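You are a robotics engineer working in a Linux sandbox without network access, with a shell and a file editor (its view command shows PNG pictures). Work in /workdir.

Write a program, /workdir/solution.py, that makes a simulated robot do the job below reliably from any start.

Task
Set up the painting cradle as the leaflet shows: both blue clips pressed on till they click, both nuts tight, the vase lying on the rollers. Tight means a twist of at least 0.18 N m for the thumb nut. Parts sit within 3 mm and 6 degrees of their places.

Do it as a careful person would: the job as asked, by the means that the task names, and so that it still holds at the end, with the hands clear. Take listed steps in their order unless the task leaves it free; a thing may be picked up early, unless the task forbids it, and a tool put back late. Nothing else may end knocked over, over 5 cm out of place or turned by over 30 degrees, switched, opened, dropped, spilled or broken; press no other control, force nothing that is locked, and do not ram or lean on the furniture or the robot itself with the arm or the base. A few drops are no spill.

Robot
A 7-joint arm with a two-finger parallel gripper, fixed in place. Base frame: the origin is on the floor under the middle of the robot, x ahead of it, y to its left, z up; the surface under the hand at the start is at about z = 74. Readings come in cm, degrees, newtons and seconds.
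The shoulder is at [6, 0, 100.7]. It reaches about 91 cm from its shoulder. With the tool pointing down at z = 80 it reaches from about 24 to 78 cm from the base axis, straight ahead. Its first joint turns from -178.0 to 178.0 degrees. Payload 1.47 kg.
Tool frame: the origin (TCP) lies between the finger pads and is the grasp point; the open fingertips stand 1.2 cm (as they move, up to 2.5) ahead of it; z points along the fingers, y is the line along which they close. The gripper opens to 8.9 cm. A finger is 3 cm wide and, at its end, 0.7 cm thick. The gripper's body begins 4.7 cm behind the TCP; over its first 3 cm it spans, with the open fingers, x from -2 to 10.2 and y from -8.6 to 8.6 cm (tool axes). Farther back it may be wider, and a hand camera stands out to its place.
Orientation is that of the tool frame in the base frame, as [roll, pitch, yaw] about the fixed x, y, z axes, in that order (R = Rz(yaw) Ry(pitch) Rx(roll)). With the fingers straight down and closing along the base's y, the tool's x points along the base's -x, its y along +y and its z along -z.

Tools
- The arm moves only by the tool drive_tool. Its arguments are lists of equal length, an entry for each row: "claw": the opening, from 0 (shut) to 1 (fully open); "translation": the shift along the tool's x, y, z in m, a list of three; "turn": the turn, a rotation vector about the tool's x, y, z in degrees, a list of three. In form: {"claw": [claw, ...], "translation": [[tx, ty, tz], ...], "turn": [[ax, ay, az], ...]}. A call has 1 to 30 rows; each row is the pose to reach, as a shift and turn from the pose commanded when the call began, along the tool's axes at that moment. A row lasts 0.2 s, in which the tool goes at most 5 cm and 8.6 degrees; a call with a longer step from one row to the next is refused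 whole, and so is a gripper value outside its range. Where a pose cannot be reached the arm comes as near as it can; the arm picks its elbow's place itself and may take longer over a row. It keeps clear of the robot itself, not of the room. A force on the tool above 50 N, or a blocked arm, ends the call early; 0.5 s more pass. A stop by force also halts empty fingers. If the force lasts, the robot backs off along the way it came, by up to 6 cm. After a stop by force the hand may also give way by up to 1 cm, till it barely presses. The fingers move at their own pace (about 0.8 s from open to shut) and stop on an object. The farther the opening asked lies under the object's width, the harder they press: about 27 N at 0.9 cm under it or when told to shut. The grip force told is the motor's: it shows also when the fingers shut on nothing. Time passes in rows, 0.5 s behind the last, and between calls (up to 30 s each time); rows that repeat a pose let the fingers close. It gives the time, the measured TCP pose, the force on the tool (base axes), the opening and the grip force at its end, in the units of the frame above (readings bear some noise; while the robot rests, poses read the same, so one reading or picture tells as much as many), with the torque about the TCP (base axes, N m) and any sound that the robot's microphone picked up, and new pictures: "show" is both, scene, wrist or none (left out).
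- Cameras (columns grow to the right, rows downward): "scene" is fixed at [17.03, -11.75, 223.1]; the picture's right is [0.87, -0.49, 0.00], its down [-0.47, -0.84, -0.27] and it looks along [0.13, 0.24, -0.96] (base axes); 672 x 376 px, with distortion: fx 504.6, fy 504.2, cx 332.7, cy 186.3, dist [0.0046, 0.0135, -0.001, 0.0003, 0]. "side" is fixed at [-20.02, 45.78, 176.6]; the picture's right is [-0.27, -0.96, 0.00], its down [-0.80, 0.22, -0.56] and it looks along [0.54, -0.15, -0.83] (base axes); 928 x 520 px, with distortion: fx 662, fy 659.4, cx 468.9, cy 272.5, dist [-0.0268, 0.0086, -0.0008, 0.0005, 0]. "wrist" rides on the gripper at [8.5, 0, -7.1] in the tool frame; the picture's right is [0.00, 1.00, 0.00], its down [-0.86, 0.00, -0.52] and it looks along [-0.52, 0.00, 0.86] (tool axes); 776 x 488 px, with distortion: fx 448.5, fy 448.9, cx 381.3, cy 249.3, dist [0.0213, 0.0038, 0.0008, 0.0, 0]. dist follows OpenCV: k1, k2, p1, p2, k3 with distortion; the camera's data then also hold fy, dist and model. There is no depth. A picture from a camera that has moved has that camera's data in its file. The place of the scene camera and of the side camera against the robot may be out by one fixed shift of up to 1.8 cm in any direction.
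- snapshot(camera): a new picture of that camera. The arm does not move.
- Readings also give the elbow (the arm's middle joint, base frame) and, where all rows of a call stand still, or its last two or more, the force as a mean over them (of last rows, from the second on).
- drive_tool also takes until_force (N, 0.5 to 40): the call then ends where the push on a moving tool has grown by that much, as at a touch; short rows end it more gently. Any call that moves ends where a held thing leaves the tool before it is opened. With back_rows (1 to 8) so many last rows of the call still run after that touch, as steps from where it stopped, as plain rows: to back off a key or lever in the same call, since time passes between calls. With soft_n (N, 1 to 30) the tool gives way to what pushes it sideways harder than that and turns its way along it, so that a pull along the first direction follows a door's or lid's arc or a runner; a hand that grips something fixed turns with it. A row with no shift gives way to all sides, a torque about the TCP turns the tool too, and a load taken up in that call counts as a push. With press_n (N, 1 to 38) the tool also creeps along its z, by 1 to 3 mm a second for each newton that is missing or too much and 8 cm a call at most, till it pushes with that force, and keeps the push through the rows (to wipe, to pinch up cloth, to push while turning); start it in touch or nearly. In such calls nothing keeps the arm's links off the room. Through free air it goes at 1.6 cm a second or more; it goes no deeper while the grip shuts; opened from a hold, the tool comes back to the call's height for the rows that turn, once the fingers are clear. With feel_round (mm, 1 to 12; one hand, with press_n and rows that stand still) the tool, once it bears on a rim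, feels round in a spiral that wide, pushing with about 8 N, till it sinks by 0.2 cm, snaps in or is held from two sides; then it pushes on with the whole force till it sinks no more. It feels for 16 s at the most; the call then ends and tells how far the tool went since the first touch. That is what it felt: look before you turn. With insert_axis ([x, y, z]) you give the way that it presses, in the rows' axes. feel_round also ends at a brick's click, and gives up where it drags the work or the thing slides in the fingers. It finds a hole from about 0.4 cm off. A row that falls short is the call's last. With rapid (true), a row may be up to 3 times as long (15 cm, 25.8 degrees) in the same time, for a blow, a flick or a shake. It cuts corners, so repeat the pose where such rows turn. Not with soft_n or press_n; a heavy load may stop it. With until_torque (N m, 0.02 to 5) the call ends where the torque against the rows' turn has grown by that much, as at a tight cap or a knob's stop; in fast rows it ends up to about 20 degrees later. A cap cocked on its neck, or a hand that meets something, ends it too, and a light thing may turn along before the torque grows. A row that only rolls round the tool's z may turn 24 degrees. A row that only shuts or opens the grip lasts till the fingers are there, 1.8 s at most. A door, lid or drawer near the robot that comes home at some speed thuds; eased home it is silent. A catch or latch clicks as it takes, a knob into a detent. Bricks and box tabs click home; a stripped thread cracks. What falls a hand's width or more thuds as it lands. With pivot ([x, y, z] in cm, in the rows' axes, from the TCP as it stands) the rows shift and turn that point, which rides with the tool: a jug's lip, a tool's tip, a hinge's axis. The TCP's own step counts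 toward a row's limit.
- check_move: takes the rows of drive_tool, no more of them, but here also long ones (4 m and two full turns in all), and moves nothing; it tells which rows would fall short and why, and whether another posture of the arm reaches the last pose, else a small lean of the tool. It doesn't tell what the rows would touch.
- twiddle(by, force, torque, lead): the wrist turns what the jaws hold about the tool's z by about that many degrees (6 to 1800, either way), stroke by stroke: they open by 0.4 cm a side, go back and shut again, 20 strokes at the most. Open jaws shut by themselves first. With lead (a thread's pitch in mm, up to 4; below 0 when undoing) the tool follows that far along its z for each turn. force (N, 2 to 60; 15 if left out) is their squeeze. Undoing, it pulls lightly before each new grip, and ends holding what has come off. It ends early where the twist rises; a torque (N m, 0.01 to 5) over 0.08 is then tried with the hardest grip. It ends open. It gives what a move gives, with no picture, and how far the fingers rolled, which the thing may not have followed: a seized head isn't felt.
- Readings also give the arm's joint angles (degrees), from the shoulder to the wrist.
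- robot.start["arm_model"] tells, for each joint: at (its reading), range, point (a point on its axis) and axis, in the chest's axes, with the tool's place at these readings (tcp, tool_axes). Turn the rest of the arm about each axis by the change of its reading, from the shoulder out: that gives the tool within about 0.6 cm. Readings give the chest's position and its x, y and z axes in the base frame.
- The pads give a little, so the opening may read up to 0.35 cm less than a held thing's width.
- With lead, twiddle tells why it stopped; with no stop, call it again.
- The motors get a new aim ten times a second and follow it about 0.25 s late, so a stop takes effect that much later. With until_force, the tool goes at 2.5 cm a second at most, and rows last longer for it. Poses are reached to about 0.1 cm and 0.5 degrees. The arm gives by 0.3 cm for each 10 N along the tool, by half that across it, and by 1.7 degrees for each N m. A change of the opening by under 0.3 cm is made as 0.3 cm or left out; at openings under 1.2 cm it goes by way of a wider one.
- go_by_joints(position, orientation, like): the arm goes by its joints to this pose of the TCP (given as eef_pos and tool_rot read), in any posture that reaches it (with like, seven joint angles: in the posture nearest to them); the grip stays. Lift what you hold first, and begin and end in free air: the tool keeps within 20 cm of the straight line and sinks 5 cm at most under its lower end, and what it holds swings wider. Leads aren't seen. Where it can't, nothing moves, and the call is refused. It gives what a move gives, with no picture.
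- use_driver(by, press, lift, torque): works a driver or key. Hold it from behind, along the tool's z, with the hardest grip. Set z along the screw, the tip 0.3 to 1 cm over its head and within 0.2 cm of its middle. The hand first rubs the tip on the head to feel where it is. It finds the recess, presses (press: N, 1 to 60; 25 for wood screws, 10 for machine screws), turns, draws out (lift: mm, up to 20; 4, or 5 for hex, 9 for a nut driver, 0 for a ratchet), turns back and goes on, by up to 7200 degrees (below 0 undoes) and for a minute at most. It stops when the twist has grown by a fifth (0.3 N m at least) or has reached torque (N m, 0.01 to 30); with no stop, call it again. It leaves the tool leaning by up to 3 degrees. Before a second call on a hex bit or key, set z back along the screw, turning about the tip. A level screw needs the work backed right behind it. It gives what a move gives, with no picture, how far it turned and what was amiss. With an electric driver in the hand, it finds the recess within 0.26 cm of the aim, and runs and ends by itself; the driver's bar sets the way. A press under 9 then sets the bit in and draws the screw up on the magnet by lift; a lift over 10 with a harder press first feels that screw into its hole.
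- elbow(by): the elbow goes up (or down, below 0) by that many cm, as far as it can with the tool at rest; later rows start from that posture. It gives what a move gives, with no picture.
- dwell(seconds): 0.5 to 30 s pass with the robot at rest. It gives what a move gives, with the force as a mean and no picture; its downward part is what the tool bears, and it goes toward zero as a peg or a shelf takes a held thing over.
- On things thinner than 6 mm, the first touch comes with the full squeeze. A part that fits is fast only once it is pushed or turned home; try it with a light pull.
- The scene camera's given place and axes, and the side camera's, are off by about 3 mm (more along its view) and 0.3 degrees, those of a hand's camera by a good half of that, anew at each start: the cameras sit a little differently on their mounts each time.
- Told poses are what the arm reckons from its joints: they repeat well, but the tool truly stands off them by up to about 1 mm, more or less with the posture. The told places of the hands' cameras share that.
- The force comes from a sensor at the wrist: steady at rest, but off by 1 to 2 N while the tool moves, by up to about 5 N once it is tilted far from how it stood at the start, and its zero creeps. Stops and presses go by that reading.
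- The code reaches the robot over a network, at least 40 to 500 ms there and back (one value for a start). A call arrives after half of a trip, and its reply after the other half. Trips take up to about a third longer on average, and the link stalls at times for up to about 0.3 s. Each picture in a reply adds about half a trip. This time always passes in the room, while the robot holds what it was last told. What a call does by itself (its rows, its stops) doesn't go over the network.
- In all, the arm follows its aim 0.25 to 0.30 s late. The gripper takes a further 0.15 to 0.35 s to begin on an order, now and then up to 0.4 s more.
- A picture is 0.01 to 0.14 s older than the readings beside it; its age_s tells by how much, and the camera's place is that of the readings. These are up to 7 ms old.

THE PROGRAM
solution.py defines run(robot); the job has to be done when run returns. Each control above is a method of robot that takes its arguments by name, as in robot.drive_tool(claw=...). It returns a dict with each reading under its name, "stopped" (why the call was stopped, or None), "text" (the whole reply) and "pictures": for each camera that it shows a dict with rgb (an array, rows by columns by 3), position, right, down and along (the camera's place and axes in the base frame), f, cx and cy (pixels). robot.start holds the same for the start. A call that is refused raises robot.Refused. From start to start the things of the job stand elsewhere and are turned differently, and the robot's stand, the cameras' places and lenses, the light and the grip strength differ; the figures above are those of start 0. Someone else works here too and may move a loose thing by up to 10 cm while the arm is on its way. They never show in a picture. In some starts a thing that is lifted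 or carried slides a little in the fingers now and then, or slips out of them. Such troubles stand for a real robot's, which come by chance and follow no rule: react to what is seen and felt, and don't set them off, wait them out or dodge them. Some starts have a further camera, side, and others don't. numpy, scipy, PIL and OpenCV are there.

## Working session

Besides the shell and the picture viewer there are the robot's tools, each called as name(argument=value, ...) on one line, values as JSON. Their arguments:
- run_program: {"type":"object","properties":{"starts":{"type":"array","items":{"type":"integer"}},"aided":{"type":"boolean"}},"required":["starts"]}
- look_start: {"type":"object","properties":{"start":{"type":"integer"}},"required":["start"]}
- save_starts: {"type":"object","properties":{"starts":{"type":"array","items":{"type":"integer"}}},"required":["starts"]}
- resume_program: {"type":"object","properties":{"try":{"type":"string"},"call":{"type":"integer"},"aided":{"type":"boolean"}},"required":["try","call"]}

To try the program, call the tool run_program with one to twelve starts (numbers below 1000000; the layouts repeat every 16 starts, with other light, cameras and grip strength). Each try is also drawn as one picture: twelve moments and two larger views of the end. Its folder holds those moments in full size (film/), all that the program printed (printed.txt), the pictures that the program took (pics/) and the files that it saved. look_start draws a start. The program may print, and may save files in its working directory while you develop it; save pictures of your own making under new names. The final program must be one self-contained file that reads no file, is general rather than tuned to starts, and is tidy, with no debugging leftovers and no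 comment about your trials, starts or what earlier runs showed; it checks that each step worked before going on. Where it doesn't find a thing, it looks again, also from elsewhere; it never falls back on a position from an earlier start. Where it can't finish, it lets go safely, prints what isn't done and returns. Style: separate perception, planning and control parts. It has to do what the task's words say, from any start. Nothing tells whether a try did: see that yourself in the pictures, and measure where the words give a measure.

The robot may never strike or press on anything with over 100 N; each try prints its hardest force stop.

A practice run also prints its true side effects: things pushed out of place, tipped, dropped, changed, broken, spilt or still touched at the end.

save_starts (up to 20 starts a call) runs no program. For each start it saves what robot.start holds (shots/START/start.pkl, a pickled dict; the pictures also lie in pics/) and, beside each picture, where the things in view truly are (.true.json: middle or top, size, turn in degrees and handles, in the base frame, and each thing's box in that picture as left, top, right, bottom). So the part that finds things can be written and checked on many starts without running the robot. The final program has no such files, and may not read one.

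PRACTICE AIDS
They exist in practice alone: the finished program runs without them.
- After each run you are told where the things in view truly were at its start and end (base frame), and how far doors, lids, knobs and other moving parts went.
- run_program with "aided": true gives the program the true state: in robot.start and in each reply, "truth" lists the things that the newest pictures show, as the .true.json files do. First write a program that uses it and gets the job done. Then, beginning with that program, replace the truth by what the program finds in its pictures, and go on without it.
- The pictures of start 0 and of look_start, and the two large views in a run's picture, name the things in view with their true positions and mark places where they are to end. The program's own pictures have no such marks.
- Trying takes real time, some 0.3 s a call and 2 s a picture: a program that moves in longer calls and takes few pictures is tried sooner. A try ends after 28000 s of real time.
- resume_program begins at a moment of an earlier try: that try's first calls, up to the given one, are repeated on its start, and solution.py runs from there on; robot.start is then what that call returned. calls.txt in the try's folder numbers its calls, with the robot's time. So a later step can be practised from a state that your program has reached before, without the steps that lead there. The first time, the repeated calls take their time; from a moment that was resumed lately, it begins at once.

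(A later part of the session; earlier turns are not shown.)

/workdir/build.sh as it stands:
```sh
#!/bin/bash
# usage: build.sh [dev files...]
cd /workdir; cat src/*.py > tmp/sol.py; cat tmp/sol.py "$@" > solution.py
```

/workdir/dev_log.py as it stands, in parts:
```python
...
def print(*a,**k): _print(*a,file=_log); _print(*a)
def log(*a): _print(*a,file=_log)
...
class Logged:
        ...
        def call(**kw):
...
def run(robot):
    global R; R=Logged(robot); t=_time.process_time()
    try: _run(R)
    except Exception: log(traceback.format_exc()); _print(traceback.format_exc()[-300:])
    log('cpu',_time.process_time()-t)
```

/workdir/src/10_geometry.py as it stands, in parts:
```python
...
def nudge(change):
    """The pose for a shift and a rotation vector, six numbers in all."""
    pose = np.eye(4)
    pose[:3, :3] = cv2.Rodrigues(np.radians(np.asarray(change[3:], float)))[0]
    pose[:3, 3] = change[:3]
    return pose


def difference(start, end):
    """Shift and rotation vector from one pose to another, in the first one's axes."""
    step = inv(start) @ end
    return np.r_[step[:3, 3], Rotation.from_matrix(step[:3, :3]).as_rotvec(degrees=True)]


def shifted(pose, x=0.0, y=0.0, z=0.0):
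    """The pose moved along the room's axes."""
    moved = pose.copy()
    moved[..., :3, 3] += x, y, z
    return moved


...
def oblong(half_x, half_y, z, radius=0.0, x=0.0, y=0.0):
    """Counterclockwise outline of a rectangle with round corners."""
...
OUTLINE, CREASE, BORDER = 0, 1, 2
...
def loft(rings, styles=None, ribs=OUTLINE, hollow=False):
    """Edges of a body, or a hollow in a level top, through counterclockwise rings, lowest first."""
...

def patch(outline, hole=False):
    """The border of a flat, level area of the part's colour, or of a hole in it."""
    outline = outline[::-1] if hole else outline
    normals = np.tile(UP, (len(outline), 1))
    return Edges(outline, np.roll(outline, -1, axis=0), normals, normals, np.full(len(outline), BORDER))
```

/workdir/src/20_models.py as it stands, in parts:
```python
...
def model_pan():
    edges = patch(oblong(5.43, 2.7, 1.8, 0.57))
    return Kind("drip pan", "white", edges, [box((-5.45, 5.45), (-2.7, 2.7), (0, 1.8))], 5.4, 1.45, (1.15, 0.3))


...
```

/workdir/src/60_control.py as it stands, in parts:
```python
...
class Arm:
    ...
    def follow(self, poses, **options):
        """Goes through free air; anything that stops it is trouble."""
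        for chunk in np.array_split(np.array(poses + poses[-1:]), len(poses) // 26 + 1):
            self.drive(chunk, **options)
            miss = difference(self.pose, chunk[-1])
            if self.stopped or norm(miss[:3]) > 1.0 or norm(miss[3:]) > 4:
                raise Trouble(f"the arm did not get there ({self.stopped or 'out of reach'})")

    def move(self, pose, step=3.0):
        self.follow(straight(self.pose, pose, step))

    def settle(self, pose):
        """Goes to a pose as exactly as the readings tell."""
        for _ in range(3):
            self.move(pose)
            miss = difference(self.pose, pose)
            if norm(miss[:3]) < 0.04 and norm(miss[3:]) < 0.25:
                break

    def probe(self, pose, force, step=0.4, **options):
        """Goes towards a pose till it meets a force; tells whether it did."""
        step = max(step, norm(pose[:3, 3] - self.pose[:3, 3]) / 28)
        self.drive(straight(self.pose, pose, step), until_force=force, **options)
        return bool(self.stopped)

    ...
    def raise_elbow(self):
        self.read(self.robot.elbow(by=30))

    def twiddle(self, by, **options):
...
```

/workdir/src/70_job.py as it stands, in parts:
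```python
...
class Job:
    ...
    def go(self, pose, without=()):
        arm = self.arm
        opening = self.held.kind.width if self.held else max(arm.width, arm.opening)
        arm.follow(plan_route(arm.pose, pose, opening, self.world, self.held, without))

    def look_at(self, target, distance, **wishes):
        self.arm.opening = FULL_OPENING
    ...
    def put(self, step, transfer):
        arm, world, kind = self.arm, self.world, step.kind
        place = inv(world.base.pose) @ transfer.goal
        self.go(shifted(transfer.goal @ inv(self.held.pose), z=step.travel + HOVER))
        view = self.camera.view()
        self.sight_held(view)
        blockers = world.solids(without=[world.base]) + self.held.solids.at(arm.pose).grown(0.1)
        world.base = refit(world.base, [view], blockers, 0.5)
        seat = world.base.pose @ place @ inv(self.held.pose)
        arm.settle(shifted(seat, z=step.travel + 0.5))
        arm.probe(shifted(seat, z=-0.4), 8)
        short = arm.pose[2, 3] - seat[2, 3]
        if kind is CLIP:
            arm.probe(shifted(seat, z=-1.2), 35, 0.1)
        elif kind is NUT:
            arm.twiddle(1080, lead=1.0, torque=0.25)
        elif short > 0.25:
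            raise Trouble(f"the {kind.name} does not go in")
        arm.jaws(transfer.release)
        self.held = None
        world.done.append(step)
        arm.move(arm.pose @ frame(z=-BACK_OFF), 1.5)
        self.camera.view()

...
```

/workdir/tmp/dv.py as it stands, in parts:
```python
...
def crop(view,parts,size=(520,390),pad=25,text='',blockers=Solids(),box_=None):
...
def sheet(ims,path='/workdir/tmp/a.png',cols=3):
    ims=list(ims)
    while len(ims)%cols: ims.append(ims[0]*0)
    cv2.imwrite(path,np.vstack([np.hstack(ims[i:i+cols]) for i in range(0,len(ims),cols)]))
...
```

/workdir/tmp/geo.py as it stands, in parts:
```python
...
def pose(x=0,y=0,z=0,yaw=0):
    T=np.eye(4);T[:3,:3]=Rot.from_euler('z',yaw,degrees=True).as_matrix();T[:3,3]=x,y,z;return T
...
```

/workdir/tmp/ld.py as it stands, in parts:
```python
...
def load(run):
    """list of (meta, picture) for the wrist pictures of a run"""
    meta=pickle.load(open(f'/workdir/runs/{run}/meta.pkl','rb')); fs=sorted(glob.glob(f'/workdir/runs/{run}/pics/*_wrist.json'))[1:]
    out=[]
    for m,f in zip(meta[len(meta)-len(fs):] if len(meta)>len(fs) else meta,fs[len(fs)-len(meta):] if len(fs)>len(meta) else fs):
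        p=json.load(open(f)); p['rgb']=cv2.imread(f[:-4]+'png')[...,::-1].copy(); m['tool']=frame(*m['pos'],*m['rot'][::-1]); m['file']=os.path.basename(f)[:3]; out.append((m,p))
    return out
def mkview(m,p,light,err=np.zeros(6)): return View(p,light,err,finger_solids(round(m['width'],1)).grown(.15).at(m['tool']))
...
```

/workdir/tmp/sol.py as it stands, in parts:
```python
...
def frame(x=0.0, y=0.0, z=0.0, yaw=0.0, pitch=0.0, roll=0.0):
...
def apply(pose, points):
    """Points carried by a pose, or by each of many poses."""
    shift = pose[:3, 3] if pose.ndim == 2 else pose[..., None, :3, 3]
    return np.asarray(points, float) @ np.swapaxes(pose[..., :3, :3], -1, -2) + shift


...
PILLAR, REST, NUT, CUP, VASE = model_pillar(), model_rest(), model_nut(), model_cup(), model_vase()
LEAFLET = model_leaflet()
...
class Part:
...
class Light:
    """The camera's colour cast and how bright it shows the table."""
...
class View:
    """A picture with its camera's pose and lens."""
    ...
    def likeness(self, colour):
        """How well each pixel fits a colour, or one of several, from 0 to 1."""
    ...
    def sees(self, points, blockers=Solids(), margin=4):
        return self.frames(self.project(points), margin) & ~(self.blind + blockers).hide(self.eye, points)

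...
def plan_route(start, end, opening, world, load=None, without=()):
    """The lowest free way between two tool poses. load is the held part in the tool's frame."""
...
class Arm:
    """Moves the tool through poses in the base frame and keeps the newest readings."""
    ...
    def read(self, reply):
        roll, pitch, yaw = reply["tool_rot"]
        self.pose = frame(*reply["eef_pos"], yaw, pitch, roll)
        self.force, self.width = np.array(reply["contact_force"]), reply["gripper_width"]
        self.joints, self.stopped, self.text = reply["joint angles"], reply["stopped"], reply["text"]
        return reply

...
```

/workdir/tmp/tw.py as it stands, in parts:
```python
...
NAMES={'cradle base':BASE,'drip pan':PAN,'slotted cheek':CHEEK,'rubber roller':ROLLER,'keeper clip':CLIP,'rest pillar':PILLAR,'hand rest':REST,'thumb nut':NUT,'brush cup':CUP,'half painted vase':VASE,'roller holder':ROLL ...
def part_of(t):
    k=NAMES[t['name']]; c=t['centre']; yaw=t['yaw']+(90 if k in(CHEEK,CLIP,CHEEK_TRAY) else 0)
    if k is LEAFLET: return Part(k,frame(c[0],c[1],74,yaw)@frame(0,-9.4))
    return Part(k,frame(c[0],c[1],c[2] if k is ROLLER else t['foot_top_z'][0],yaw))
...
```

```bash
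cd /workdir; head -8 runs/008_start8/log.txt | cut -c1-250; sed -n '/> take/,$p' runs/008_start8/log.txt | cut -c1-250 | head -30; ls runs/008_start8/pics | grep png | tail -3
```

```text
> survey @0
  #1 drive 3  t1 p[47.5,24.37,117.99] r[-180.0,0.0,-180.0] F[0.0,-0.1,0.0] w8.89 g0.0 J[22,6,9,75,-1,100,-149] 
  #2 drive 17  t6 p[42.88,21.64,121.71] r[157.3,-7.7,102.1] F[0.0,0.2,-0.2] w8.89 g0.1 J[16,-25,10,108,6,73,-75] 
  #3 drive 16  t9 p[38.72,19.24,124.98] r[-179.5,-45.1,30.4] F[0.5,0.2,-0.5] w8.89 g0.1 J[4,-49,14,128,24,57,-19] 
  #4 elbow 0 {'by': 30} t11 p[38.72,19.26,124.98] r[-179.6,-45.0,30.0] F[0.5,0.4,-0.4] w8.89 g0.1 J[13,-48,10,128,16,55,-12] out of reach,approached as far as the arm can: row 1
  #6 drive 3  t12 p[36.89,22.14,125.0] r[179.7,-45.0,36.0] F[0.5,0.1,-0.6] w8.89 g0.1 J[16,-48,10,128,18,55,-14] 
    @7 find leaflet [([56.6, 52.7, 87.3], 0.84)]
    @7 find cradle base [([38.9, 34.9, 79.0], 0.98)]
> take @37 drip pan cost0.9 lean0/0 open8.0/6.8
  #38 drive 20  t90 p[57.32,20.55,84.43] r[-180.0,-0.1,-56.4] F[-0.1,-0.1,0.0] w8.0 g0.0 J[-31,44,65,104,-46,63,107] 
    @39 take drip pan s0.84 d[ 0.18 -0.2  -0.03 -0.   -0.    0.08] err[ 0.19 -0.14 -0.04] -0.2 tilt0
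  #40 drive 2  t91 p[57.47,20.27,83.29] r[-179.9,0.4,-56.4] F[-0.2,0.1,0.0] w8.0 g0.0 J[-31,45,64,104,-46,61,107] 
  #41 drive 15 {'until_force': 8} t95 p[57.51,20.25,77.34] r[179.9,-0.1,-55.9] F[0.0,0.1,0.1] w8.0 g0.1 J[-27,50,58,105,-52,56,110] 
  #42 drive 1  t96 p[57.51,20.23,77.33] r[179.9,-0.1,-55.9] F[0.0,0.2,0.3] w5.38 g22.9 J[-27,50,58,105,-52,56,110] 
    @43 take drip pan s0.71 d[ 0.06 -0.15 -0.    0.01  0.01  0.16] err[ 0.29 -0.41  0.01] 0.3 tilt0
    @43 sight_held drip pan s0.76 d[-0.01  0.08  0.13  2.24  1.14 -0.65] err[ 0.28 -0.33  0.14] -0.4 tilt0
  #44 drive 5  t99 p[57.5,20.24,79.8] r[179.9,-0.1,-55.9] F[-0.2,0.0,-0.3] w5.38 g22.7 J[-28,48,60,105,-49,58,108] 
> put @44 drip pan cost0.9 lean0/0 open8.0/6.8
  #45 drive 21  t104 p[49.54,29.58,86.99] r[179.9,0.0,42.2] F[0.4,0.1,0.0] w5.38 g23.0 J[-30,53,82,108,-56,73,28] 
  #46 drive 21  t109 p[40.55,36.14,80.9] r[179.9,-0.2,134.6] F[-0.2,0.0,-0.2] w5.38 g22.4 J[-22,67,84,115,-71,75,-45] 
    @47 sight_held drip pan s0.76 d[ 0.06 -0.02  0.14 -1.46 -1.94  0.56] err[-0.26  0.41  0.1 ] 0.3 tilt0
    @47 put cradle base s0.98 d[ 0.01 -0.01 -0.02 -0.01 -0.03  0.09] err[ 0.04 -0.01 -0.02] 0.1 tilt0
  #48 drive 2  t110 p[40.5,36.13,79.9] r[-179.9,0.4,135.3] F[0.1,0.0,-0.2] w5.38 g22.6 J[-21,67,83,116,-72,75,-45] 
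  #49 drive 2  t112 p[40.63,36.1,79.88] r[179.9,-0.1,134.8] F[0.1,0.0,0.0] w5.38 g22.9 J[-22,67,83,116,-72,74,-45] 
  #50 drive 2  t113 p[40.63,36.11,79.88] r[179.9,-0.1,134.8] F[-0.1,0.1,-0.1] w5.38 g23.3 J[-22,67,83,116,-72,74,-45] 
  #51 drive 5 {'until_force': 8} t115 p[40.54,36.19,78.76] r[-179.8,0.4,135.2] F[0.0,-0.2,1.0] w5.38 g22.4 J[-21,67,81,115,-73,74,-45] stopped in row 5: the force on the tool changed by as much as was asked; the commanded pose now lies on the row's l
! put Trouble: the drip pan does not go in
Traceback (most recent call last):
  File "solution.py", line 1391, in run
    try: _run(R)
         ~~~~^^^
  File "solution.py", line 1327, in run
    job.do(step)
    ~~~~~~^^^^^^
  File "solution.py", line 1315, in do
    self.put(step, transfer)
    ~~~~~~~~^^^^^^^^^^^^^^^^
  File "solution.py", line 1383, in g
052_wrist.png
057_wrist.png
062_wrist.png
```

```bash
cd /workdir; cat > tmp/ov.py <<'E'
"""ov.py RUN call... : pictures with the truth's edges drawn"""
from ld import *
def loadrun(run):
    D=load(run); c,l,e,mount=pickle.load(open(f'/workdir/runs/{run}/cam.pkl','rb')); L=Light(c,l)
    return {m['n']:(m,mkview(m,p,L,e)) for m,p in D},mount
def true_parts(m): return [part_of(t) for t in m['truth'] or [] if t['name'] in NAMES and (t['tilt']<3)]
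if __name__=='__main__':
    D,mount=loadrun(sys.argv[1]); ims=[]; ns=[int(a) for a in sys.argv[2:] if a.isdigit()]
    size=(776,488) if len(ns)<=4 else (517,325) if len(ns)<=9 else (388,244)
    for n in ns:
        m,v=D[n]; ims.append(crop(v,[] if 'raw' in sys.argv else [(p.kind,p.pose) for p in true_parts(m) if p.kind is not LEAFLET],size,text=str(n),box_=1))
    sheet(ims,cols=1552//size[0])
E
python tmp/ov.py 008_start8 39 43 47; grep -n "#51" runs/008_start8/log.txt | cut -c200-; cat runs/008_start8/log.txt | grep -o "J\[.*\]" | awk 'NR%2==0' | tr '\n' ' '
```

```text
 was asked; the commanded pose now lies on the row's line,as far along as the tool got
J[16,-25,10,108,6,73,-75] J[13,-48,10,128,16,55,-12] J[-3,-33,34,128,20,62,45] J[-25,25,79,111,-33,64,65] J[-26,61,103,114,-52,88,-76] J[-67,47,117,146,-70,44,49] J[32,43,66,72,-51,58,24] J[-63,50,139,139,-48,57,36] J[-90,52,124,129,-61,64,42] J[-48,47,78,93,-76,40,43] J[-31,44,65,104,-46,63,107] J[-27,50,58,105,-52,56,110] J[-28,48,60,105,-49,58,108] J[-22,67,84,115,-71,75,-45] J[-22,67,83,116,-72,74,-45] J[-21,67,81,115,-73,74,-45] 
```

View /workdir/tmp/a.png

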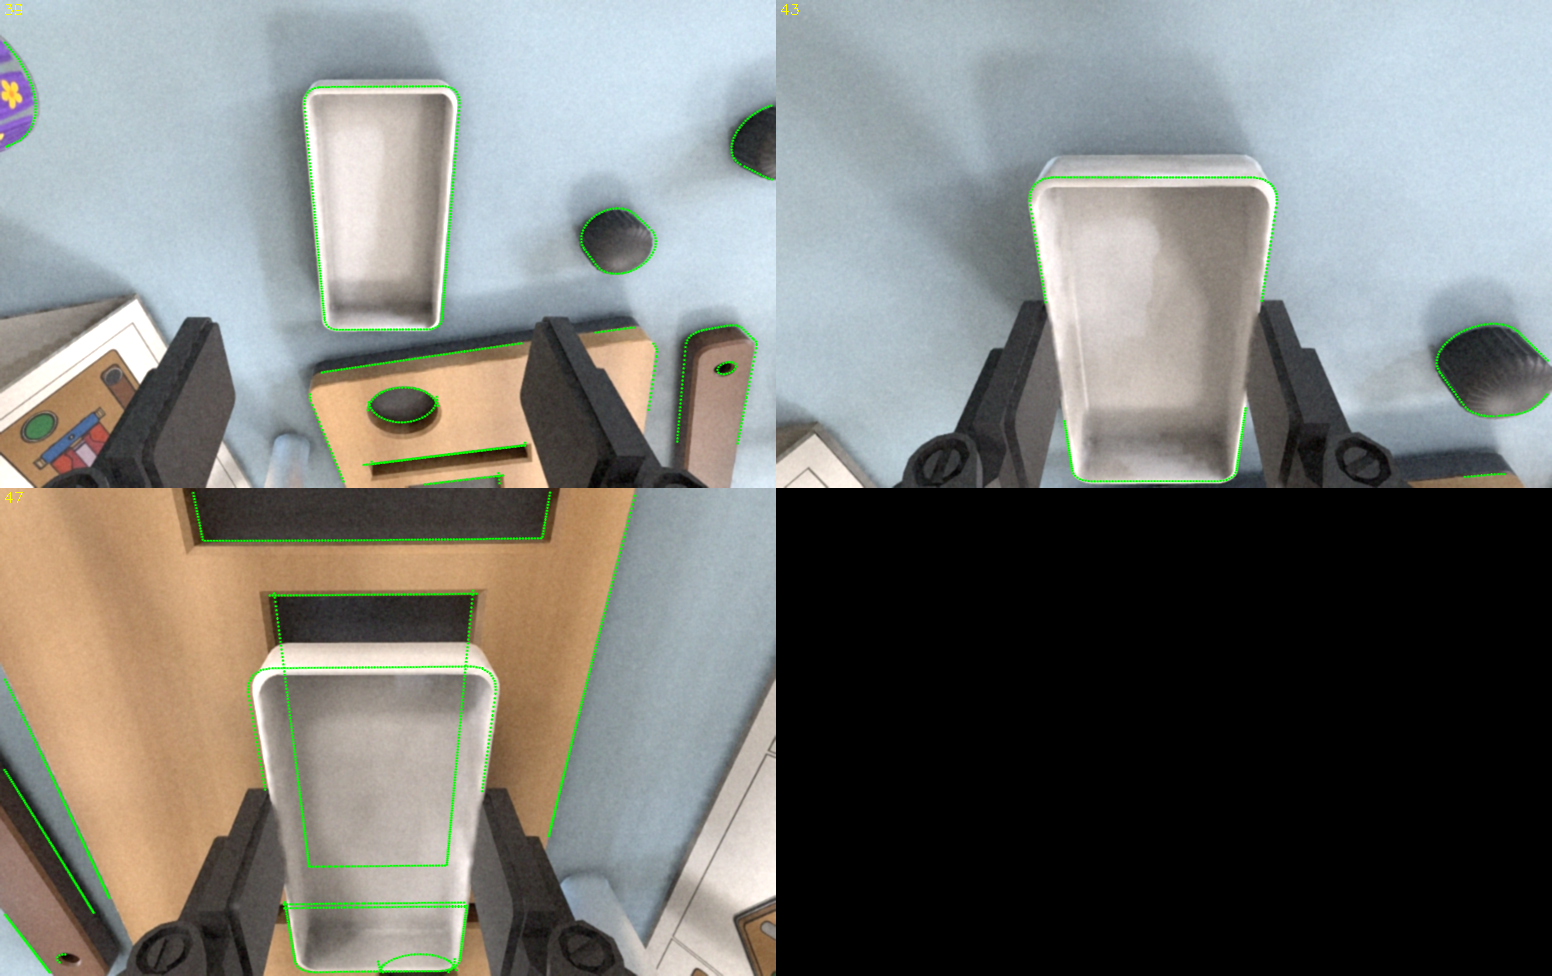

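```bash
cd /workdir; python - <<'E'
p='src/20_models.py'; s=open(p).read()
s=s.replace("""    edges = patch(oblong(5.43, 2.7, 1.8, 0.57))
""","""    edges = loft([oblong(5.43, 2.7, z, 0.57) for z in (0, 1.8)]) + patch(oblong(5.2, 2.47, 1.8, 0.35), style=CREASE)
""")
open(p,'w').write(s)
p='src/10_geometry.py'; s=open(p).read()
s=s.replace("def patch(outline, hole=False):","def patch(outline, hole=False, style=BORDER):").replace("np.full(len(outline), BORDER))","np.full(len(outline), style))")
open(p,'w').write(s)
E
cat > dev_x.py <<'E'
def run(robot):
    arm=Arm(robot); cmd=[arm.pose.copy()]
    def to(p,name,n=1,rep=1,**k):
        ps=[cmd[0]@nudge(difference(cmd[0],p)*(i+1)/n) for i in range(n)]+[p]*rep
        rows=np.array([difference(cmd[0],q) for q in ps])
        arm.read(robot.drive_tool(claw=[.5]*len(rows),translation=(rows[:,:3]/100).tolist(),turn=rows[:,3:].tolist(),**k)); cmd[0]=p
        print(name,(arm.pose[:3,3]-p[:3,3]).round(2),Rotation.from_matrix(arm.pose[:3,:3]@p[:3,:3].T).as_rotvec(degrees=True).round(1),arm.joints)
    print([j['range'] for j in robot.start['arm_model']['joints']] if 'arm_model' in robot.start else robot.start.keys())
    P=shifted(cmd[0],z=10)
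    to(P,'up10',4)
    r=robot.elbow(by=30); arm.read(r); print(r['elbow'],arm.joints,r['stopped'])
    to(P,'stay')
    for z in (-.3,-.6,-1,-2,-3): to(shifted(P,z=z),f'down{z}')
    to(shifted(P,z=-3),'stay',1,5)
    for x in (.05,.1,.2,.1,0): to(shifted(P,x=x,z=-3),f'x{x}')
    to(shifted(P,z=-4),'down slow',5,0,until_force=8)
    for z in (-3.7,-3,-2): to(shifted(P,z=z),f'up{z}')
E
./build.sh dev_x.py
```

```text
(no output)
```

resume_program(try="008_start8", call=46)

```text
start 8: the program crashed; ended at 109 s after 0 calls; force stops 0; side effects: cr pan is still touched; picture: runs/009_start8/film.png
truly, at the start (base frame, cm): cradle base middle [38.9, 34.7, 79.0], turned -45.0 degrees; drip pan middle [57.3, 20.4, 74.9], turned -56.0 degrees; slotted cheek middle [25.4, 67.1, 78.0], turned -44.0 degrees; rubber roller middle [-1.9, 64.6, 75.4], turned -131.0 degrees; rest pillar middle [28.4, 18.8, 76.9], turned -140.0 degrees; slotted cheek middle [29.8, 62.9, 78.0], turned -44.0 degrees; rubber roller middle [11.5, 41.0, 75.4], turned 146.0 degrees; rest pillar middle [52.9, 37.1, 76.9], turned -92.0 degrees; hand rest middle [29.8, 25.0, 74.6], turned -41.0 degrees; brush cup middle [73.6, 8.8, 76.4], turned -173.0 degrees; half painted vase middle [72.9, 24.4, 80.0], turned 174.0 degrees; keeper clip middle [13.4, 71.0, 74.9], turned -53.0 degrees; thumb nut middle [46.3, 9.4, 74.9], turned 149.0 degrees; keeper clip middle [24.0, 78.3, 74.9], turned 19.0 degrees; thumb nut middle [48.0, 15.8, 74.9], turned -174.0 degrees; leaflet middle [56.5, 52.2, 87.3], turned -45.0 degrees
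truly, at the end (base frame, cm): cradle base middle [38.9, 34.7, 79.0], turned -45.0 degrees; drip pan middle [40.8, 35.9, 78.5], turned 135.0 degrees; slotted cheek middle [25.4, 67.1, 78.0], turned -44.0 degrees; rubber roller middle [-1.9, 64.6, 75.4], turned -131.0 degrees; rest pillar middle [28.4, 18.8, 76.9], turned -140.0 degrees; slotted cheek middle [29.8, 62.9, 78.0], turned -44.0 degrees; rubber roller middle [11.5, 41.0, 75.4], turned 146.0 degrees; rest pillar middle [52.9, 37.1, 76.9], turned -92.0 degrees; hand rest middle [29.8, 25.0, 74.6], turned -41.0 degrees; brush cup middle [73.6, 8.8, 76.4], turned -173.0 degrees; half painted vase middle [72.9, 24.4, 80.0], turned 174.0 degrees; keeper clip middle [13.4, 71.0, 74.9], turned -53.0 degrees; thumb nut middle [46.3, 9.4, 74.9], turned 149.0 degrees; keeper clip middle [24.0, 78.3, 74.9], turned 19.0 degrees; thumb nut middle [48.0, 15.8, 74.9], turned -174.0 degrees; leaflet middle [56.5, 52.2, 87.3], turned -45.0 degrees
Traceback (most recent call last):
  File "solution.py", line 1335, in run
    print([j['range'] for j in robot.start['arm_model']['joints']] if 'arm_model' in robot.start else robot.start.keys())
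                               ~~~~~~~~~~~~~~~~~~~~~~~~^^^^^^^^^^
KeyError: 'joints'
```

```bash
cd /workdir; python - <<'E'
import pickle
s=pickle.load(open('shots/0/start.pkl','rb')); print(s['arm_model'])
E
sed -i "/arm_model/d" dev_x.py; ./build.sh dev_x.py
```

```text
{'at': [79.61, -46.85, -59.04, 121.56, -38.84, 87.78, -147.34], 'range': [[-175.0, 175.0], [-116.0, 118.0], [-175.0, 175.0], [-3.0, 181.0], [-175.0, 175.0], [-95.0, 178.0], [-175.0, 175.0]], 'point': [[6.0, 0.0, 0.0], [6.0, 0.0, 0.0], [2.14, -21.03, 20.04], [6.91, -20.02, 22.01], [38.54, -5.53, 26.74], [38.54, -5.53, 26.74], [44.96, -1.44, 17.04]], 'axis': [[0.0, 0.0, 1.0], [-0.9836, 0.1803, 0.0], [-0.1316, -0.7176, 0.6839], [-0.4002, 0.6697, 0.6256], [0.8416, 0.5387, -0.0382], [-0.5392, 0.8422, -0.0015], [0.0013, -0.0009, -1.0]], 'slides': [False, False, False, False, False, False, False], 'tcp': [44.97, -1.46, 2.06], 'tool_axes': [[-1.0, 0.0005, -0.0013], [0.0005, 1.0, -0.0009], [0.0013, -0.0009, -1.0]]}
```

resume_program(try="008_start8", call=46)

```text
start 8: the program ran to its end; ended at 133 s after 18 calls; force stops 0; side effects: cr pan is still touched; picture: runs/010_start8/film.png
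truly, at the start (base frame, cm): cradle base middle [38.9, 34.7, 79.0], turned -45.0 degrees; drip pan middle [57.3, 20.4, 74.9], turned -56.0 degrees; slotted cheek middle [25.4, 67.1, 78.0], turned -44.0 degrees; rubber roller middle [-1.9, 64.6, 75.4], turned -131.0 degrees; rest pillar middle [28.4, 18.8, 76.9], turned -140.0 degrees; slotted cheek middle [29.8, 62.9, 78.0], turned -44.0 degrees; rubber roller middle [11.5, 41.0, 75.4], turned 146.0 degrees; rest pillar middle [52.9, 37.1, 76.9], turned -92.0 degrees; hand rest middle [29.8, 25.0, 74.6], turned -41.0 degrees; brush cup middle [73.6, 8.8, 76.4], turned -173.0 degrees; half painted vase middle [72.9, 24.4, 80.0], turned 174.0 degrees; keeper clip middle [13.4, 71.0, 74.9], turned -53.0 degrees; thumb nut middle [46.3, 9.4, 74.9], turned 149.0 degrees; keeper clip middle [24.0, 78.3, 74.9], turned 19.0 degrees; thumb nut middle [48.0, 15.8, 74.9], turned -174.0 degrees; leaflet middle [56.5, 52.2, 87.3], turned -45.0 degrees
truly, at the end (base frame, cm): cradle base middle [38.9, 34.7, 79.0], turned -45.0 degrees; drip pan middle [40.8, 36.0, 86.4], turned 135.0 degrees; slotted cheek middle [25.4, 67.1, 78.0], turned -44.0 degrees; rubber roller middle [-1.9, 64.6, 75.4], turned -131.0 degrees; rest pillar middle [28.4, 18.8, 76.9], turned -140.0 degrees; slotted cheek middle [29.8, 62.9, 78.0], turned -44.0 degrees; rubber roller middle [11.5, 41.0, 75.4], turned 146.0 degrees; rest pillar middle [52.9, 37.1, 76.9], turned -92.0 degrees; hand rest middle [29.8, 25.0, 74.6], turned -41.0 degrees; brush cup middle [73.6, 8.8, 76.4], turned -173.0 degrees; half painted vase middle [72.9, 24.4, 80.0], turned 174.0 degrees; keeper clip middle [13.4, 71.0, 74.9], turned -53.0 degrees; thumb nut middle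 [46.3, 9.4, 74.9], turned 149.0 degrees; keeper clip middle [24.0, 78.3, 74.9], turned 19.0 degrees; thumb nut middle [48.0, 15.8, 74.9], turned -174.0 degrees; leaflet middle [56.5, 52.2, 87.3], turned -45.0 degrees
up10 [-0.05  0.07  0.03] [-0.1  0.   0. ] [-23.7, 61.5, 95.2, 110.6, -61.4, 84.5, -47.7]
[15.31, 4.81, 128.62] [9.2, 11.7, 39.1, 115.6, -8.7, 55.5, -82.4] None
stay [-0.01  0.04  0.  ] [-0.1  0.   0.5] [9.0, 11.8, 39.2, 115.5, -8.8, 55.6, -82.4]
down-0.3 [-0.02  0.03 -0.01] [-0.1  0.   0.5] [9.1, 12.0, 39.2, 115.7, -9.1, 55.2, -82.2]
down-0.6 [ 0.    0.01 -0.02] [-0.1  0.   0.5] [9.2, 12.3, 39.1, 116.0, -9.3, 54.7, -82.1]
down-1 [-0.04  0.02  0.01] [-0.1  0.1  0.5] [9.3, 12.6, 39.0, 116.3, -9.6, 54.2, -81.9]
down-2 [-0.07  0.05 -0.04] [-0.1  0.   0.5] [9.6, 13.6, 38.7, 117.0, -10.5, 52.7, -81.2]
down-3 [-0.05  0.06 -0.08] [-0.1  0.1  0.5] [10.0, 14.7, 38.3, 117.7, -11.4, 51.3, -80.5]
stay [-0.04  0.07 -0.06] [-0.1  0.   0.5] [10.0, 14.7, 38.3, 117.6, -11.4, 51.3, -80.5]
x0.05 [-0.09  0.06 -0.06] [-0.1  0.   0.5] [10.0, 14.7, 38.3, 117.6, -11.4, 51.3, -80.5]
x0.1 [-0.03 -0.01  0.04] [-0.1 -0.1  0.5] [9.8, 14.6, 38.3, 117.5, -11.4, 51.4, -80.7]
x0.2 [-0.03  0.04  0.04] [-0.1  0.   0.5] [9.9, 14.8, 38.2, 117.3, -11.5, 51.5, -80.7]
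x0.1 [-0.03 -0.02  0.05] [-0.1  0.   0.5] [9.9, 14.7, 38.3, 117.5, -11.4, 51.4, -80.7]
x0 [-0.03  0.03  0.02] [-0.1  0.   0.5] [9.9, 14.6, 38.3, 117.6, -11.4, 51.3, -80.6]
down slow [-0.03  0.03 -0.05] [-0.1  0.   0.5] [10.3, 15.7, 37.9, 118.2, -12.4, 49.9, -79.9]
up-3.7 [-0.02  0.05  0.01] [-0.1 -0.1  0.5] [10.1, 15.3, 38.0, 118.1, -12.0, 50.3, -80.2]
up-3 [-0.04  0.07  0.  ] [-0.1  0.   0.5] [9.9, 14.6, 38.3, 117.6, -11.4, 51.3, -80.6]
up-2 [-0.02  0.04 -0.01] [-0.1  0.   0.5] [9.6, 13.6, 38.6, 117.0, -10.5, 52.7, -81.3]
```

```bash
cd /workdir; python - <<'E'
p='src/60_control.py'; s=open(p).read()
a=s.index('    def settle'); b=s.index('    def probe')
s=s[:a]+'''    def sink(self, pose):
        """Comes down to a pose in stages, so that the joints' friction is made up for."""
        for height in (0.7, 0.35, 0.0):
            self.move(shifted(pose, z=height))

'''+s[b:]
s=s.replace('''        self.read(self.robot.elbow(by=30))
''','''        if abs(self.joints[2]) > 40:
            self.read(self.robot.elbow(by=30))
''')
open(p,'w').write(s)
p='src/70_job.py'; s=open(p).read()
s=s.replace("        arm.follow(plan_route(arm.pose, pose, opening, self.world, self.held, without))\n","        arm.follow(plan_route(arm.pose, pose, opening, self.world, self.held, without))\n        arm.raise_elbow()\n")
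s=s.replace("arm.settle(shifted(seat, z=step.travel + 0.5))","arm.sink(shifted(seat, z=step.travel + 0.4))")
open(p,'w').write(s)
E
./build.sh dev_log.py; cat > tmp/lg.sh <<'E'
#!/bin/bash
# lg.sh RUN [from-call] [lines] [width]: compact log
d=$(ls -d /workdir/runs/$1* | tail -1)
awk -v f="${2:-0}" 'match($0,/[#@][0-9]+/){n=substr($0,RSTART+1,RLENGTH-1)+0} n>=f' $d/log.txt | sed -e 's/the force on the tool changed by as much as was asked.*got/FORCE/' -e 's/ J\[[^]]*\]//' -e "s/'until_force'/uf/" -e 's/ drive / d/' | cut -c1-${4:-200} | head -${3:-60}
E
chmod +x tmp/lg.sh
```

```text
(no output)
```

run_program(starts=[8], aided=true)

```text
start 8: the program ran to its end; ended at 164 s after 84 calls; force stops 0; side effects: cr cheek1 is still touched; picture: runs/011_start8/film.png
truly, at the start (base frame, cm): cradle base middle [38.9, 34.7, 79.0], turned -45.0 degrees; drip pan middle [57.3, 20.4, 74.9], turned -56.0 degrees; slotted cheek middle [25.4, 67.1, 78.0], turned -44.0 degrees; rubber roller middle [-1.9, 64.6, 75.4], turned -131.0 degrees; rest pillar middle [28.4, 18.8, 76.9], turned -140.0 degrees; slotted cheek middle [29.8, 62.9, 78.0], turned -44.0 degrees; rubber roller middle [11.5, 41.0, 75.4], turned 146.0 degrees; rest pillar middle [52.9, 37.1, 76.9], turned -92.0 degrees; hand rest middle [29.8, 25.0, 74.6], turned -41.0 degrees; brush cup middle [73.6, 8.8, 76.4], turned -173.0 degrees; half painted vase middle [72.9, 24.4, 80.0], turned 174.0 degrees; keeper clip middle [13.4, 71.0, 74.9], turned -53.0 degrees; thumb nut middle [46.3, 9.4, 74.9], turned 149.0 degrees; keeper clip middle [24.0, 78.3, 74.9], turned 19.0 degrees; thumb nut middle [48.0, 15.8, 74.9], turned -174.0 degrees; leaflet middle [56.5, 52.2, 87.3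], turned -45.0 degrees
truly, at the end (base frame, cm): cradle base middle [38.9, 34.7, 79.0], turned -45.0 degrees; drip pan middle [40.4, 36.3, 75.9], turned 135.0 degrees; slotted cheek middle [25.4, 67.1, 78.0], turned -44.0 degrees; rubber roller middle [-1.9, 64.6, 75.4], turned -131.0 degrees; rest pillar middle [28.4, 18.8, 76.9], turned -140.0 degrees; slotted cheek middle [35.2, 41.6, 78.9], turned -44.0 degrees; rubber roller middle [11.5, 41.0, 75.4], turned 146.0 degrees; rest pillar middle [52.9, 37.1, 76.9], turned -92.0 degrees; hand rest middle [29.8, 25.0, 74.6], turned -41.0 degrees; brush cup middle [73.6, 8.8, 76.4], turned -173.0 degrees; half painted vase middle [72.9, 24.4, 80.0], turned 174.0 degrees; keeper clip middle [13.4, 71.0, 74.9], turned -53.0 degrees; thumb nut middle [46.3, 9.4, 74.9], turned 149.0 degrees; keeper clip middle [24.0, 78.3, 74.9], turned 19.0 degrees; thumb nut middle [48.0, 15.8, 74.9], turned -174.0 degrees; roller holder middle [19.8, 53.0, 74.7], turned -45.0 degrees
o
    self.put(step, transfer)
    ~~~~~~~~^^^^^^^^^^^^^^^^
  File "solution.py", line 1382, in g
    try: return f(s,*a,**k)
                ~^^^^^^^^^^
  File "solution.py", line 1300, in put
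    raise Trouble(f"the {kind.name} does not go in")
<run_path>.Trouble: the slotted cheek does not go in
```

```bash
cd /workdir; sed -i 's/; _print(traceback.format_exc()\[-300:\])//' dev_log.py; tmp/lg.sh 011 42 52 170
```

```text
  #42 d14  t84 p[69.81,27.01,107.55] r[179.9,-31.4,22.9] F[0.2,0.3,-0.3] w8.89 g0.2 
  #43 elbow 0 {'by': 30} t86 p[69.81,27.01,107.55] r[179.9,-31.4,22.9] F[0.2,0.2,-0.4] w8.89 g0.0 out of reach,approached as far as the arm can: row 1
  #45 d11  t89 p[76.76,10.97,105.38] r[179.8,-45.9,9.1] F[0.5,0.2,-0.4] w8.89 g0.1 
  #46 elbow 0 {'by': 30} t90 p[76.76,10.98,105.43] r[179.8,-45.9,9.1] F[0.6,0.1,-0.2] w8.89 g0.1 out of reach,approached as far as the arm can: row 1
  #48 d11  t94 p[69.63,-2.63,107.45] r[-179.8,-31.3,-2.2] F[0.2,0.0,-0.2] w8.89 g0.0 
  #49 elbow 0 {'by': 30} t95 p[69.62,-2.63,107.45] r[-179.8,-31.3,-2.2] F[0.2,0.1,-0.1] w8.89 g0.1 out of reach,approached as far as the arm can: row 1
    @50 find cheek holder [([27.7, 65.1, 74.9], 0.91)]
    @50 find slotted cheek [([25.6, 67.2, 77.9], 0.88), ([29.9, 63.0, 77.9], 0.84)]
    @50 find roller holder [([19.9, 53.1, 74.6], 0.89)]
    @50 find rubber roller [([-1.8, 64.7, 75.3], 1.0), ([11.6, 41.1, 75.3], 0.99)]
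    @50 find hand rest [([29.8, 25.1, 74.5], 0.86)]
    @50 find brush cup [([73.7, 9.0, 76.3], 0.64)]
    @50 find drip pan [([57.3, 20.5, 74.8], 0.92)]
    @50 find keeper clip [([24.1, 78.3, 74.8], 0.88), ([13.5, 71.1, 74.8], 0.9)]
    @50 find vase [([72.9, 24.5, 79.9], 0.64)]
    @50 find thumb nut [([48.1, 15.9, 74.8], 0.99), ([46.3, 9.4, 74.8], 0.98)]
    @50 find rest pillar [([53.0, 37.1, 76.8], 0.99), ([79.7, 45.5, 76.8], 0.55)]
> take @50 drip pan cost0.9 lean0/0 open8.0/6.8
  #51 d20  t106 p[57.29,20.46,84.26] r[180.0,0.0,-56.5] F[0.0,-0.1,0.2] w8.0 g0.0 
  #52 elbow 0 {'by': 30} t107 p[57.3,20.47,84.26] r[180.0,0.0,-56.5] F[0.1,-0.1,0.3] w8.0 g0.1 out of reach,approached as far as the arm can: row 1
    @53 take drip pan s0.76 d[-0.03  0.01 -0.01  0.    0.    0.09] err[-0.02  0.09 -0.08] -0.3 tilt0
  #54 d2  t109 p[57.27,20.44,83.3] r[-179.9,0.0,-56.0] F[-0.2,0.1,0.2] w8.0 g0.0 
  #55 d16 {uf: 8} t113 p[57.29,20.57,77.2] r[-180.0,0.0,-56.5] F[0.2,0.0,0.1] w8.0 g0.0 
  #56 d1  t114 p[57.29,20.57,77.23] r[-180.0,0.0,-56.5] F[-0.1,-0.1,0.5] w5.38 g23.0 
    @57 take drip pan s0.68 d[-0.02 -0.06  0.01 -0.    0.   -0.03] err[-0.02  0.04 -0.09] -0.5 tilt0
    @57 sight_held drip pan s0.65 d[ 0.07 -0.09  0.02  0.51  0.23 -0.09] err[ 0.05 -0.06 -0.06] -0.6 tilt0
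  #58 d5  t117 p[57.3,20.57,79.74] r[-180.0,0.0,-56.5] F[0.0,0.0,-0.2] w5.38 g23.2 
> put @58 drip pan cost0.9 lean0/0 open8.0/6.8
  #59 d21  t122 p[49.32,29.78,86.93] r[180.0,0.0,42.3] F[0.0,0.0,-0.1] w5.38 g22.8 
  #60 d21  t127 p[40.5,36.08,80.79] r[-179.9,0.0,134.8] F[-0.2,-0.1,-0.1] w5.38 g23.4 
  #61 elbow 0 {'by': 30} t128 p[40.49,36.1,80.82] r[-179.9,0.0,134.8] F[0.0,0.0,-0.1] w5.38 g23.0 out of reach,approached as far as the arm can: row 1
    @62 sight_held drip pan s0.69 d[-0.01 -0.    0.01  0.02  0.1  -0.05] err[ 0.09  0.   -0.11] -0.3 tilt0
    @62 put cradle base s0.98 d[ 0.03 -0.01 -0.03 -0.01 -0.04  0.08] err[ 0.06 -0.02 -0.1 ] 0.0 tilt0
  #63 d2  t129 p[40.44,36.21,80.39] r[-179.9,-0.1,135.2] F[0.1,0.1,-0.2] w5.38 g22.5 
  #64 d2  t130 p[40.51,36.13,80.03] r[-179.9,0.0,135.2] F[0.0,0.1,-0.1] w5.38 g22.3 
  #65 d2  t132 p[40.5,36.23,79.68] r[179.6,0.2,134.7] F[-0.1,0.0,-0.2] w5.38 g23.4 
  #66 d5 {uf: 8} t134 p[40.56,36.26,78.22] r[-179.9,0.0,135.2] F[-0.1,0.1,0.7] w5.38 g22.3 stopped in row 5: FORCE
  #67 d1  t135 p[40.5,36.14,78.23] r[-179.9,0.0,135.2] F[0.1,0.1,0.1] w6.79 g0.1 
  #68 d6  t137 p[40.48,36.2,85.21] r[-179.9,0.0,135.2] F[0.1,0.2,0.1] w6.79 g0.0 
> take @69 slotted cheek cost0.6 lean0/0 open3.8/2.6
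  #70 d22  t144 p[30.0,63.01,86.9] r[180.0,0.0,46.4] F[0.2,0.0,0.0] w3.78 g0.0 
  #71 elbow 0 {'by': 30} t145 p[29.98,63.06,86.96] r[180.0,0.0,46.5] F[-0.2,0.2,-0.2] w3.78 g0.0 out of reach,approached as far as the arm can: row 1
    @72 take slotted cheek s0.81 d[-0.04 -0.06 -0.   -0.   -0.   -0.1 ] err[ 0.06  0.08 -0.09] 0.3 tilt0
  #73 d2  t146 p[29.86,62.92,85.87] r[-180.0,-0.1,46.0] F[0.1,0.2,0.2] w3.78 g0.0 
  #74 d15 {uf: 8} t150 p[29.8,63.02,79.87] r[179.9,0.0,46.5] F[-0.1,0.0,0.0] w3.78 g0.1 
  #75 d1  t152 p[29.82,63.01,79.9] r[179.9,0.0,46.5] F[0.2,-0.1,0.2] w1.21 g24.5 
    @76 take slotted cheek s0.79 d[-0.1  -0.12 -0.01 -0.01 -0.01 -0.51] err[-0.03 -0.   -0.11] -0.1 tilt0
    @76 sight_held slotted cheek s0.82 d[-0.01 -0.03 -0.02 -0.1  -0.07  0.11] err[-0.04 -0.03 -0.14] 0.1 tilt0
  #77 d5  t154 p[29.81,63.05,82.4] r[179.9,0.0,46.5] F[0.0,0.1,-0.5] w1.21 g24.6 
> put @77 slotted cheek cost0.6 lean0/0 open3.8/2.6
  #78 d14  t157 p[35.33,41.63,82.66] r[180.0,0.1,45.6] F[0.0,0.2,-0.3] w1.21 g24.3 
  #79 elbow 0 {'by': 30} t159 p[35.33,41.63,82.65] r[180.0,0.1,45.6] F[0.1,-0.1,-0.2] w1.21 g24.8 out of reach,approached as far as the arm can: row 1
```

```bash
cd /workdir; tmp/lg.sh 011 80 9 170; grep -o "#[0-9]* elbow\|J\[.*\]" runs/011_start8/log.txt | grep -A1 elbow | grep J | tr '\n' ' '; python tmp/ov.py 011_start8 72 76 80 69
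```

```text
    @80 sight_held slotted cheek s0.81 d[-0.04 -0.06 -0.05 -0.15  0.21  0.17] err[-0.07 -0.07 -0.13] -0.7 tilt0
    @80 put cradle base s0.87 d[-0.02 -0.02  0.02  0.06 -0.01 -0.03] err[ 0.03 -0.04 -0.09] -0.0 tilt0
  #81 d2  t160 p[35.26,41.67,82.22] r[180.0,0.1,45.6] F[0.1,0.1,-0.2] w1.21 g24.8 
  #82 d2  t161 p[35.27,41.58,82.01] r[-180.0,0.0,45.1] F[0.0,0.2,-0.4] w1.21 g23.9 
  #83 d2  t163 p[35.32,41.74,81.53] r[-180.0,0.0,45.6] F[-0.1,0.0,-0.1] w1.21 g24.8 
  #84 d5 {uf: 8} t164 p[35.29,41.61,80.8] r[-179.8,-1.0,45.6] F[0.1,0.2,-0.4] w1.21 g24.2 stopped in row 5: FORCE
! put Trouble: the slotted cheek does not go in
Traceback (most recent call last):
  File "solution.py", line 1390, in run
J[-50,-11,90,118,6,64,110] J[-105,-8,148,113,0,56,42] J[-100,-8,148,113,10,57,-49] J[-95,-1,144,118,7,64,-120] J[-112,22,156,152,-23,18,16] J[-67,12,151,122,-11,37,8] J[-92,-28,158,75,15,48,-8] J[-88,-15,139,97,15,41,-10] J[-100,36,164,142,-17,42,14] J[-134,38,171,144,-9,42,7] J[-144,24,160,133,-15,39,11] J[-133,-22,150,86,16,44,-9] J[-159,-20,167,98,12,16,-8] J[-144,-11,139,101,12,40,-8] J[-134,-26,153,107,15,51,68] J[-106,-21,152,121,15,41,-99] J[-95,-51,152,63,23,71,12] J[-100,-20,153,118,13,44,0] 
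```

View /workdir/tmp/a.png

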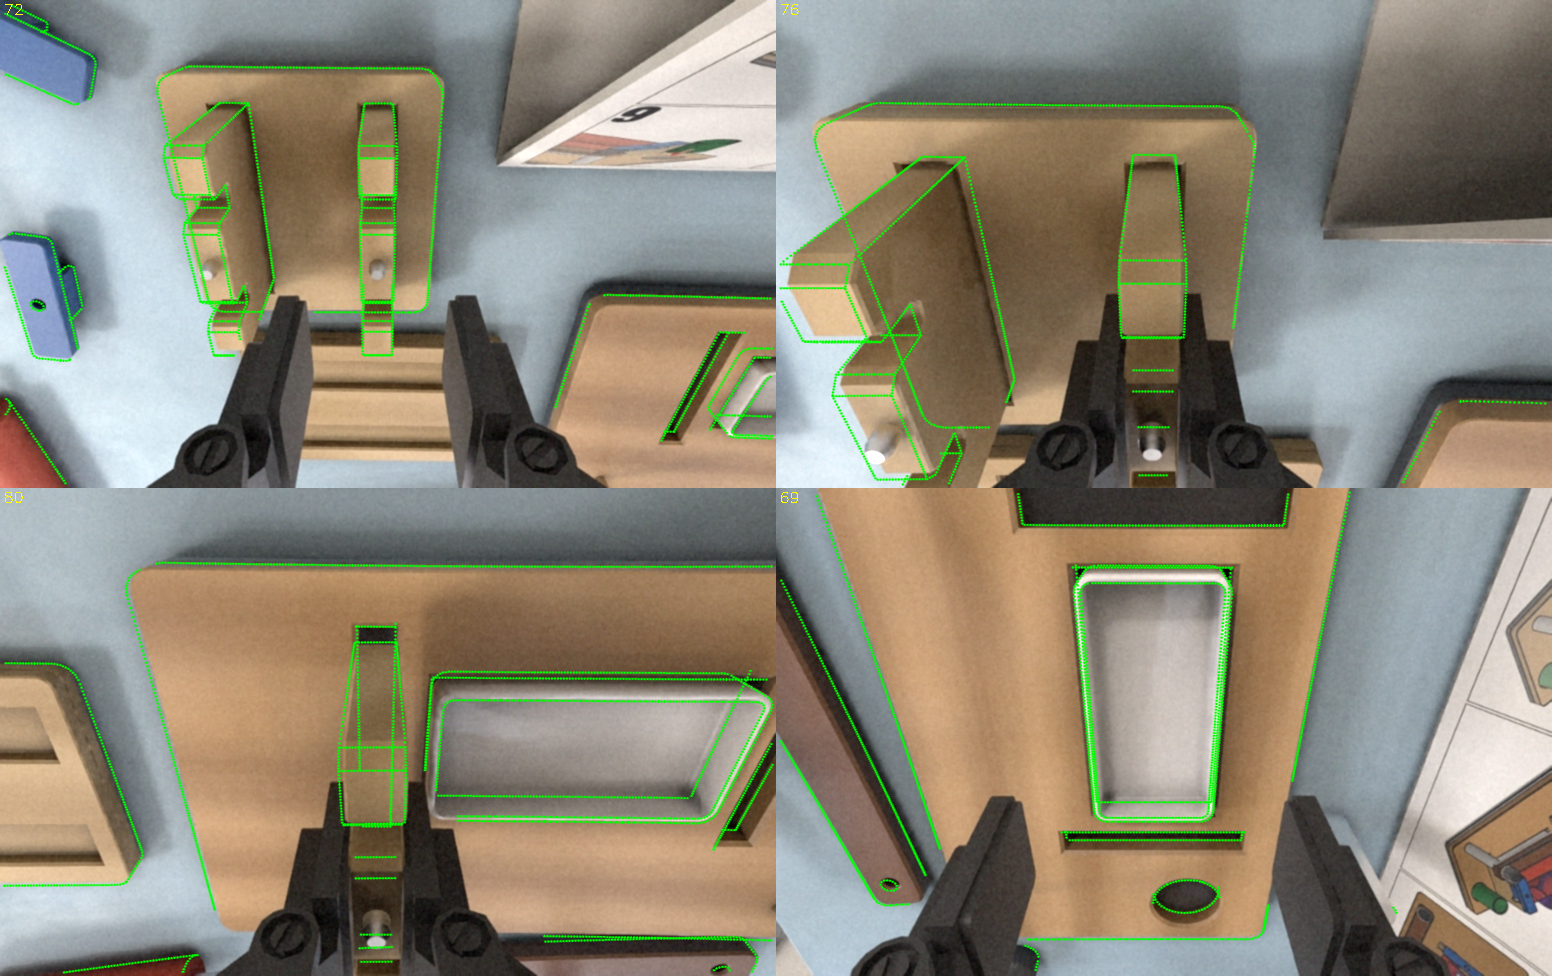

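```bash
cd /workdir; python - <<'E'
import sys; sys.path.insert(0,'tmp')
from ov import *
D,mount=loadrun('011_start8'); q=Part(PILLAR,frame(28.4,18.8,74)); ims=[]
for n,(m,v) in D.items():
    if n<51 and v.sees(apply(q.pose,[[0,0,5.8]]))[0]:
        ims.append(crop(v,[(PILLAR,q.pose)],(190,190),40,text=str(n)))
        v2=View.__new__(View); v2.__dict__.update(v.__dict__); v2.rgb=v.likeness('steel')[...,None]*np.ones(3,np.float32)*1.6*v.light.level; ims.append(crop(v2,[(PILLAR,q.pose)],(190,190),40))
sheet(ims,cols=8)
E
```

```text
(no output)
```

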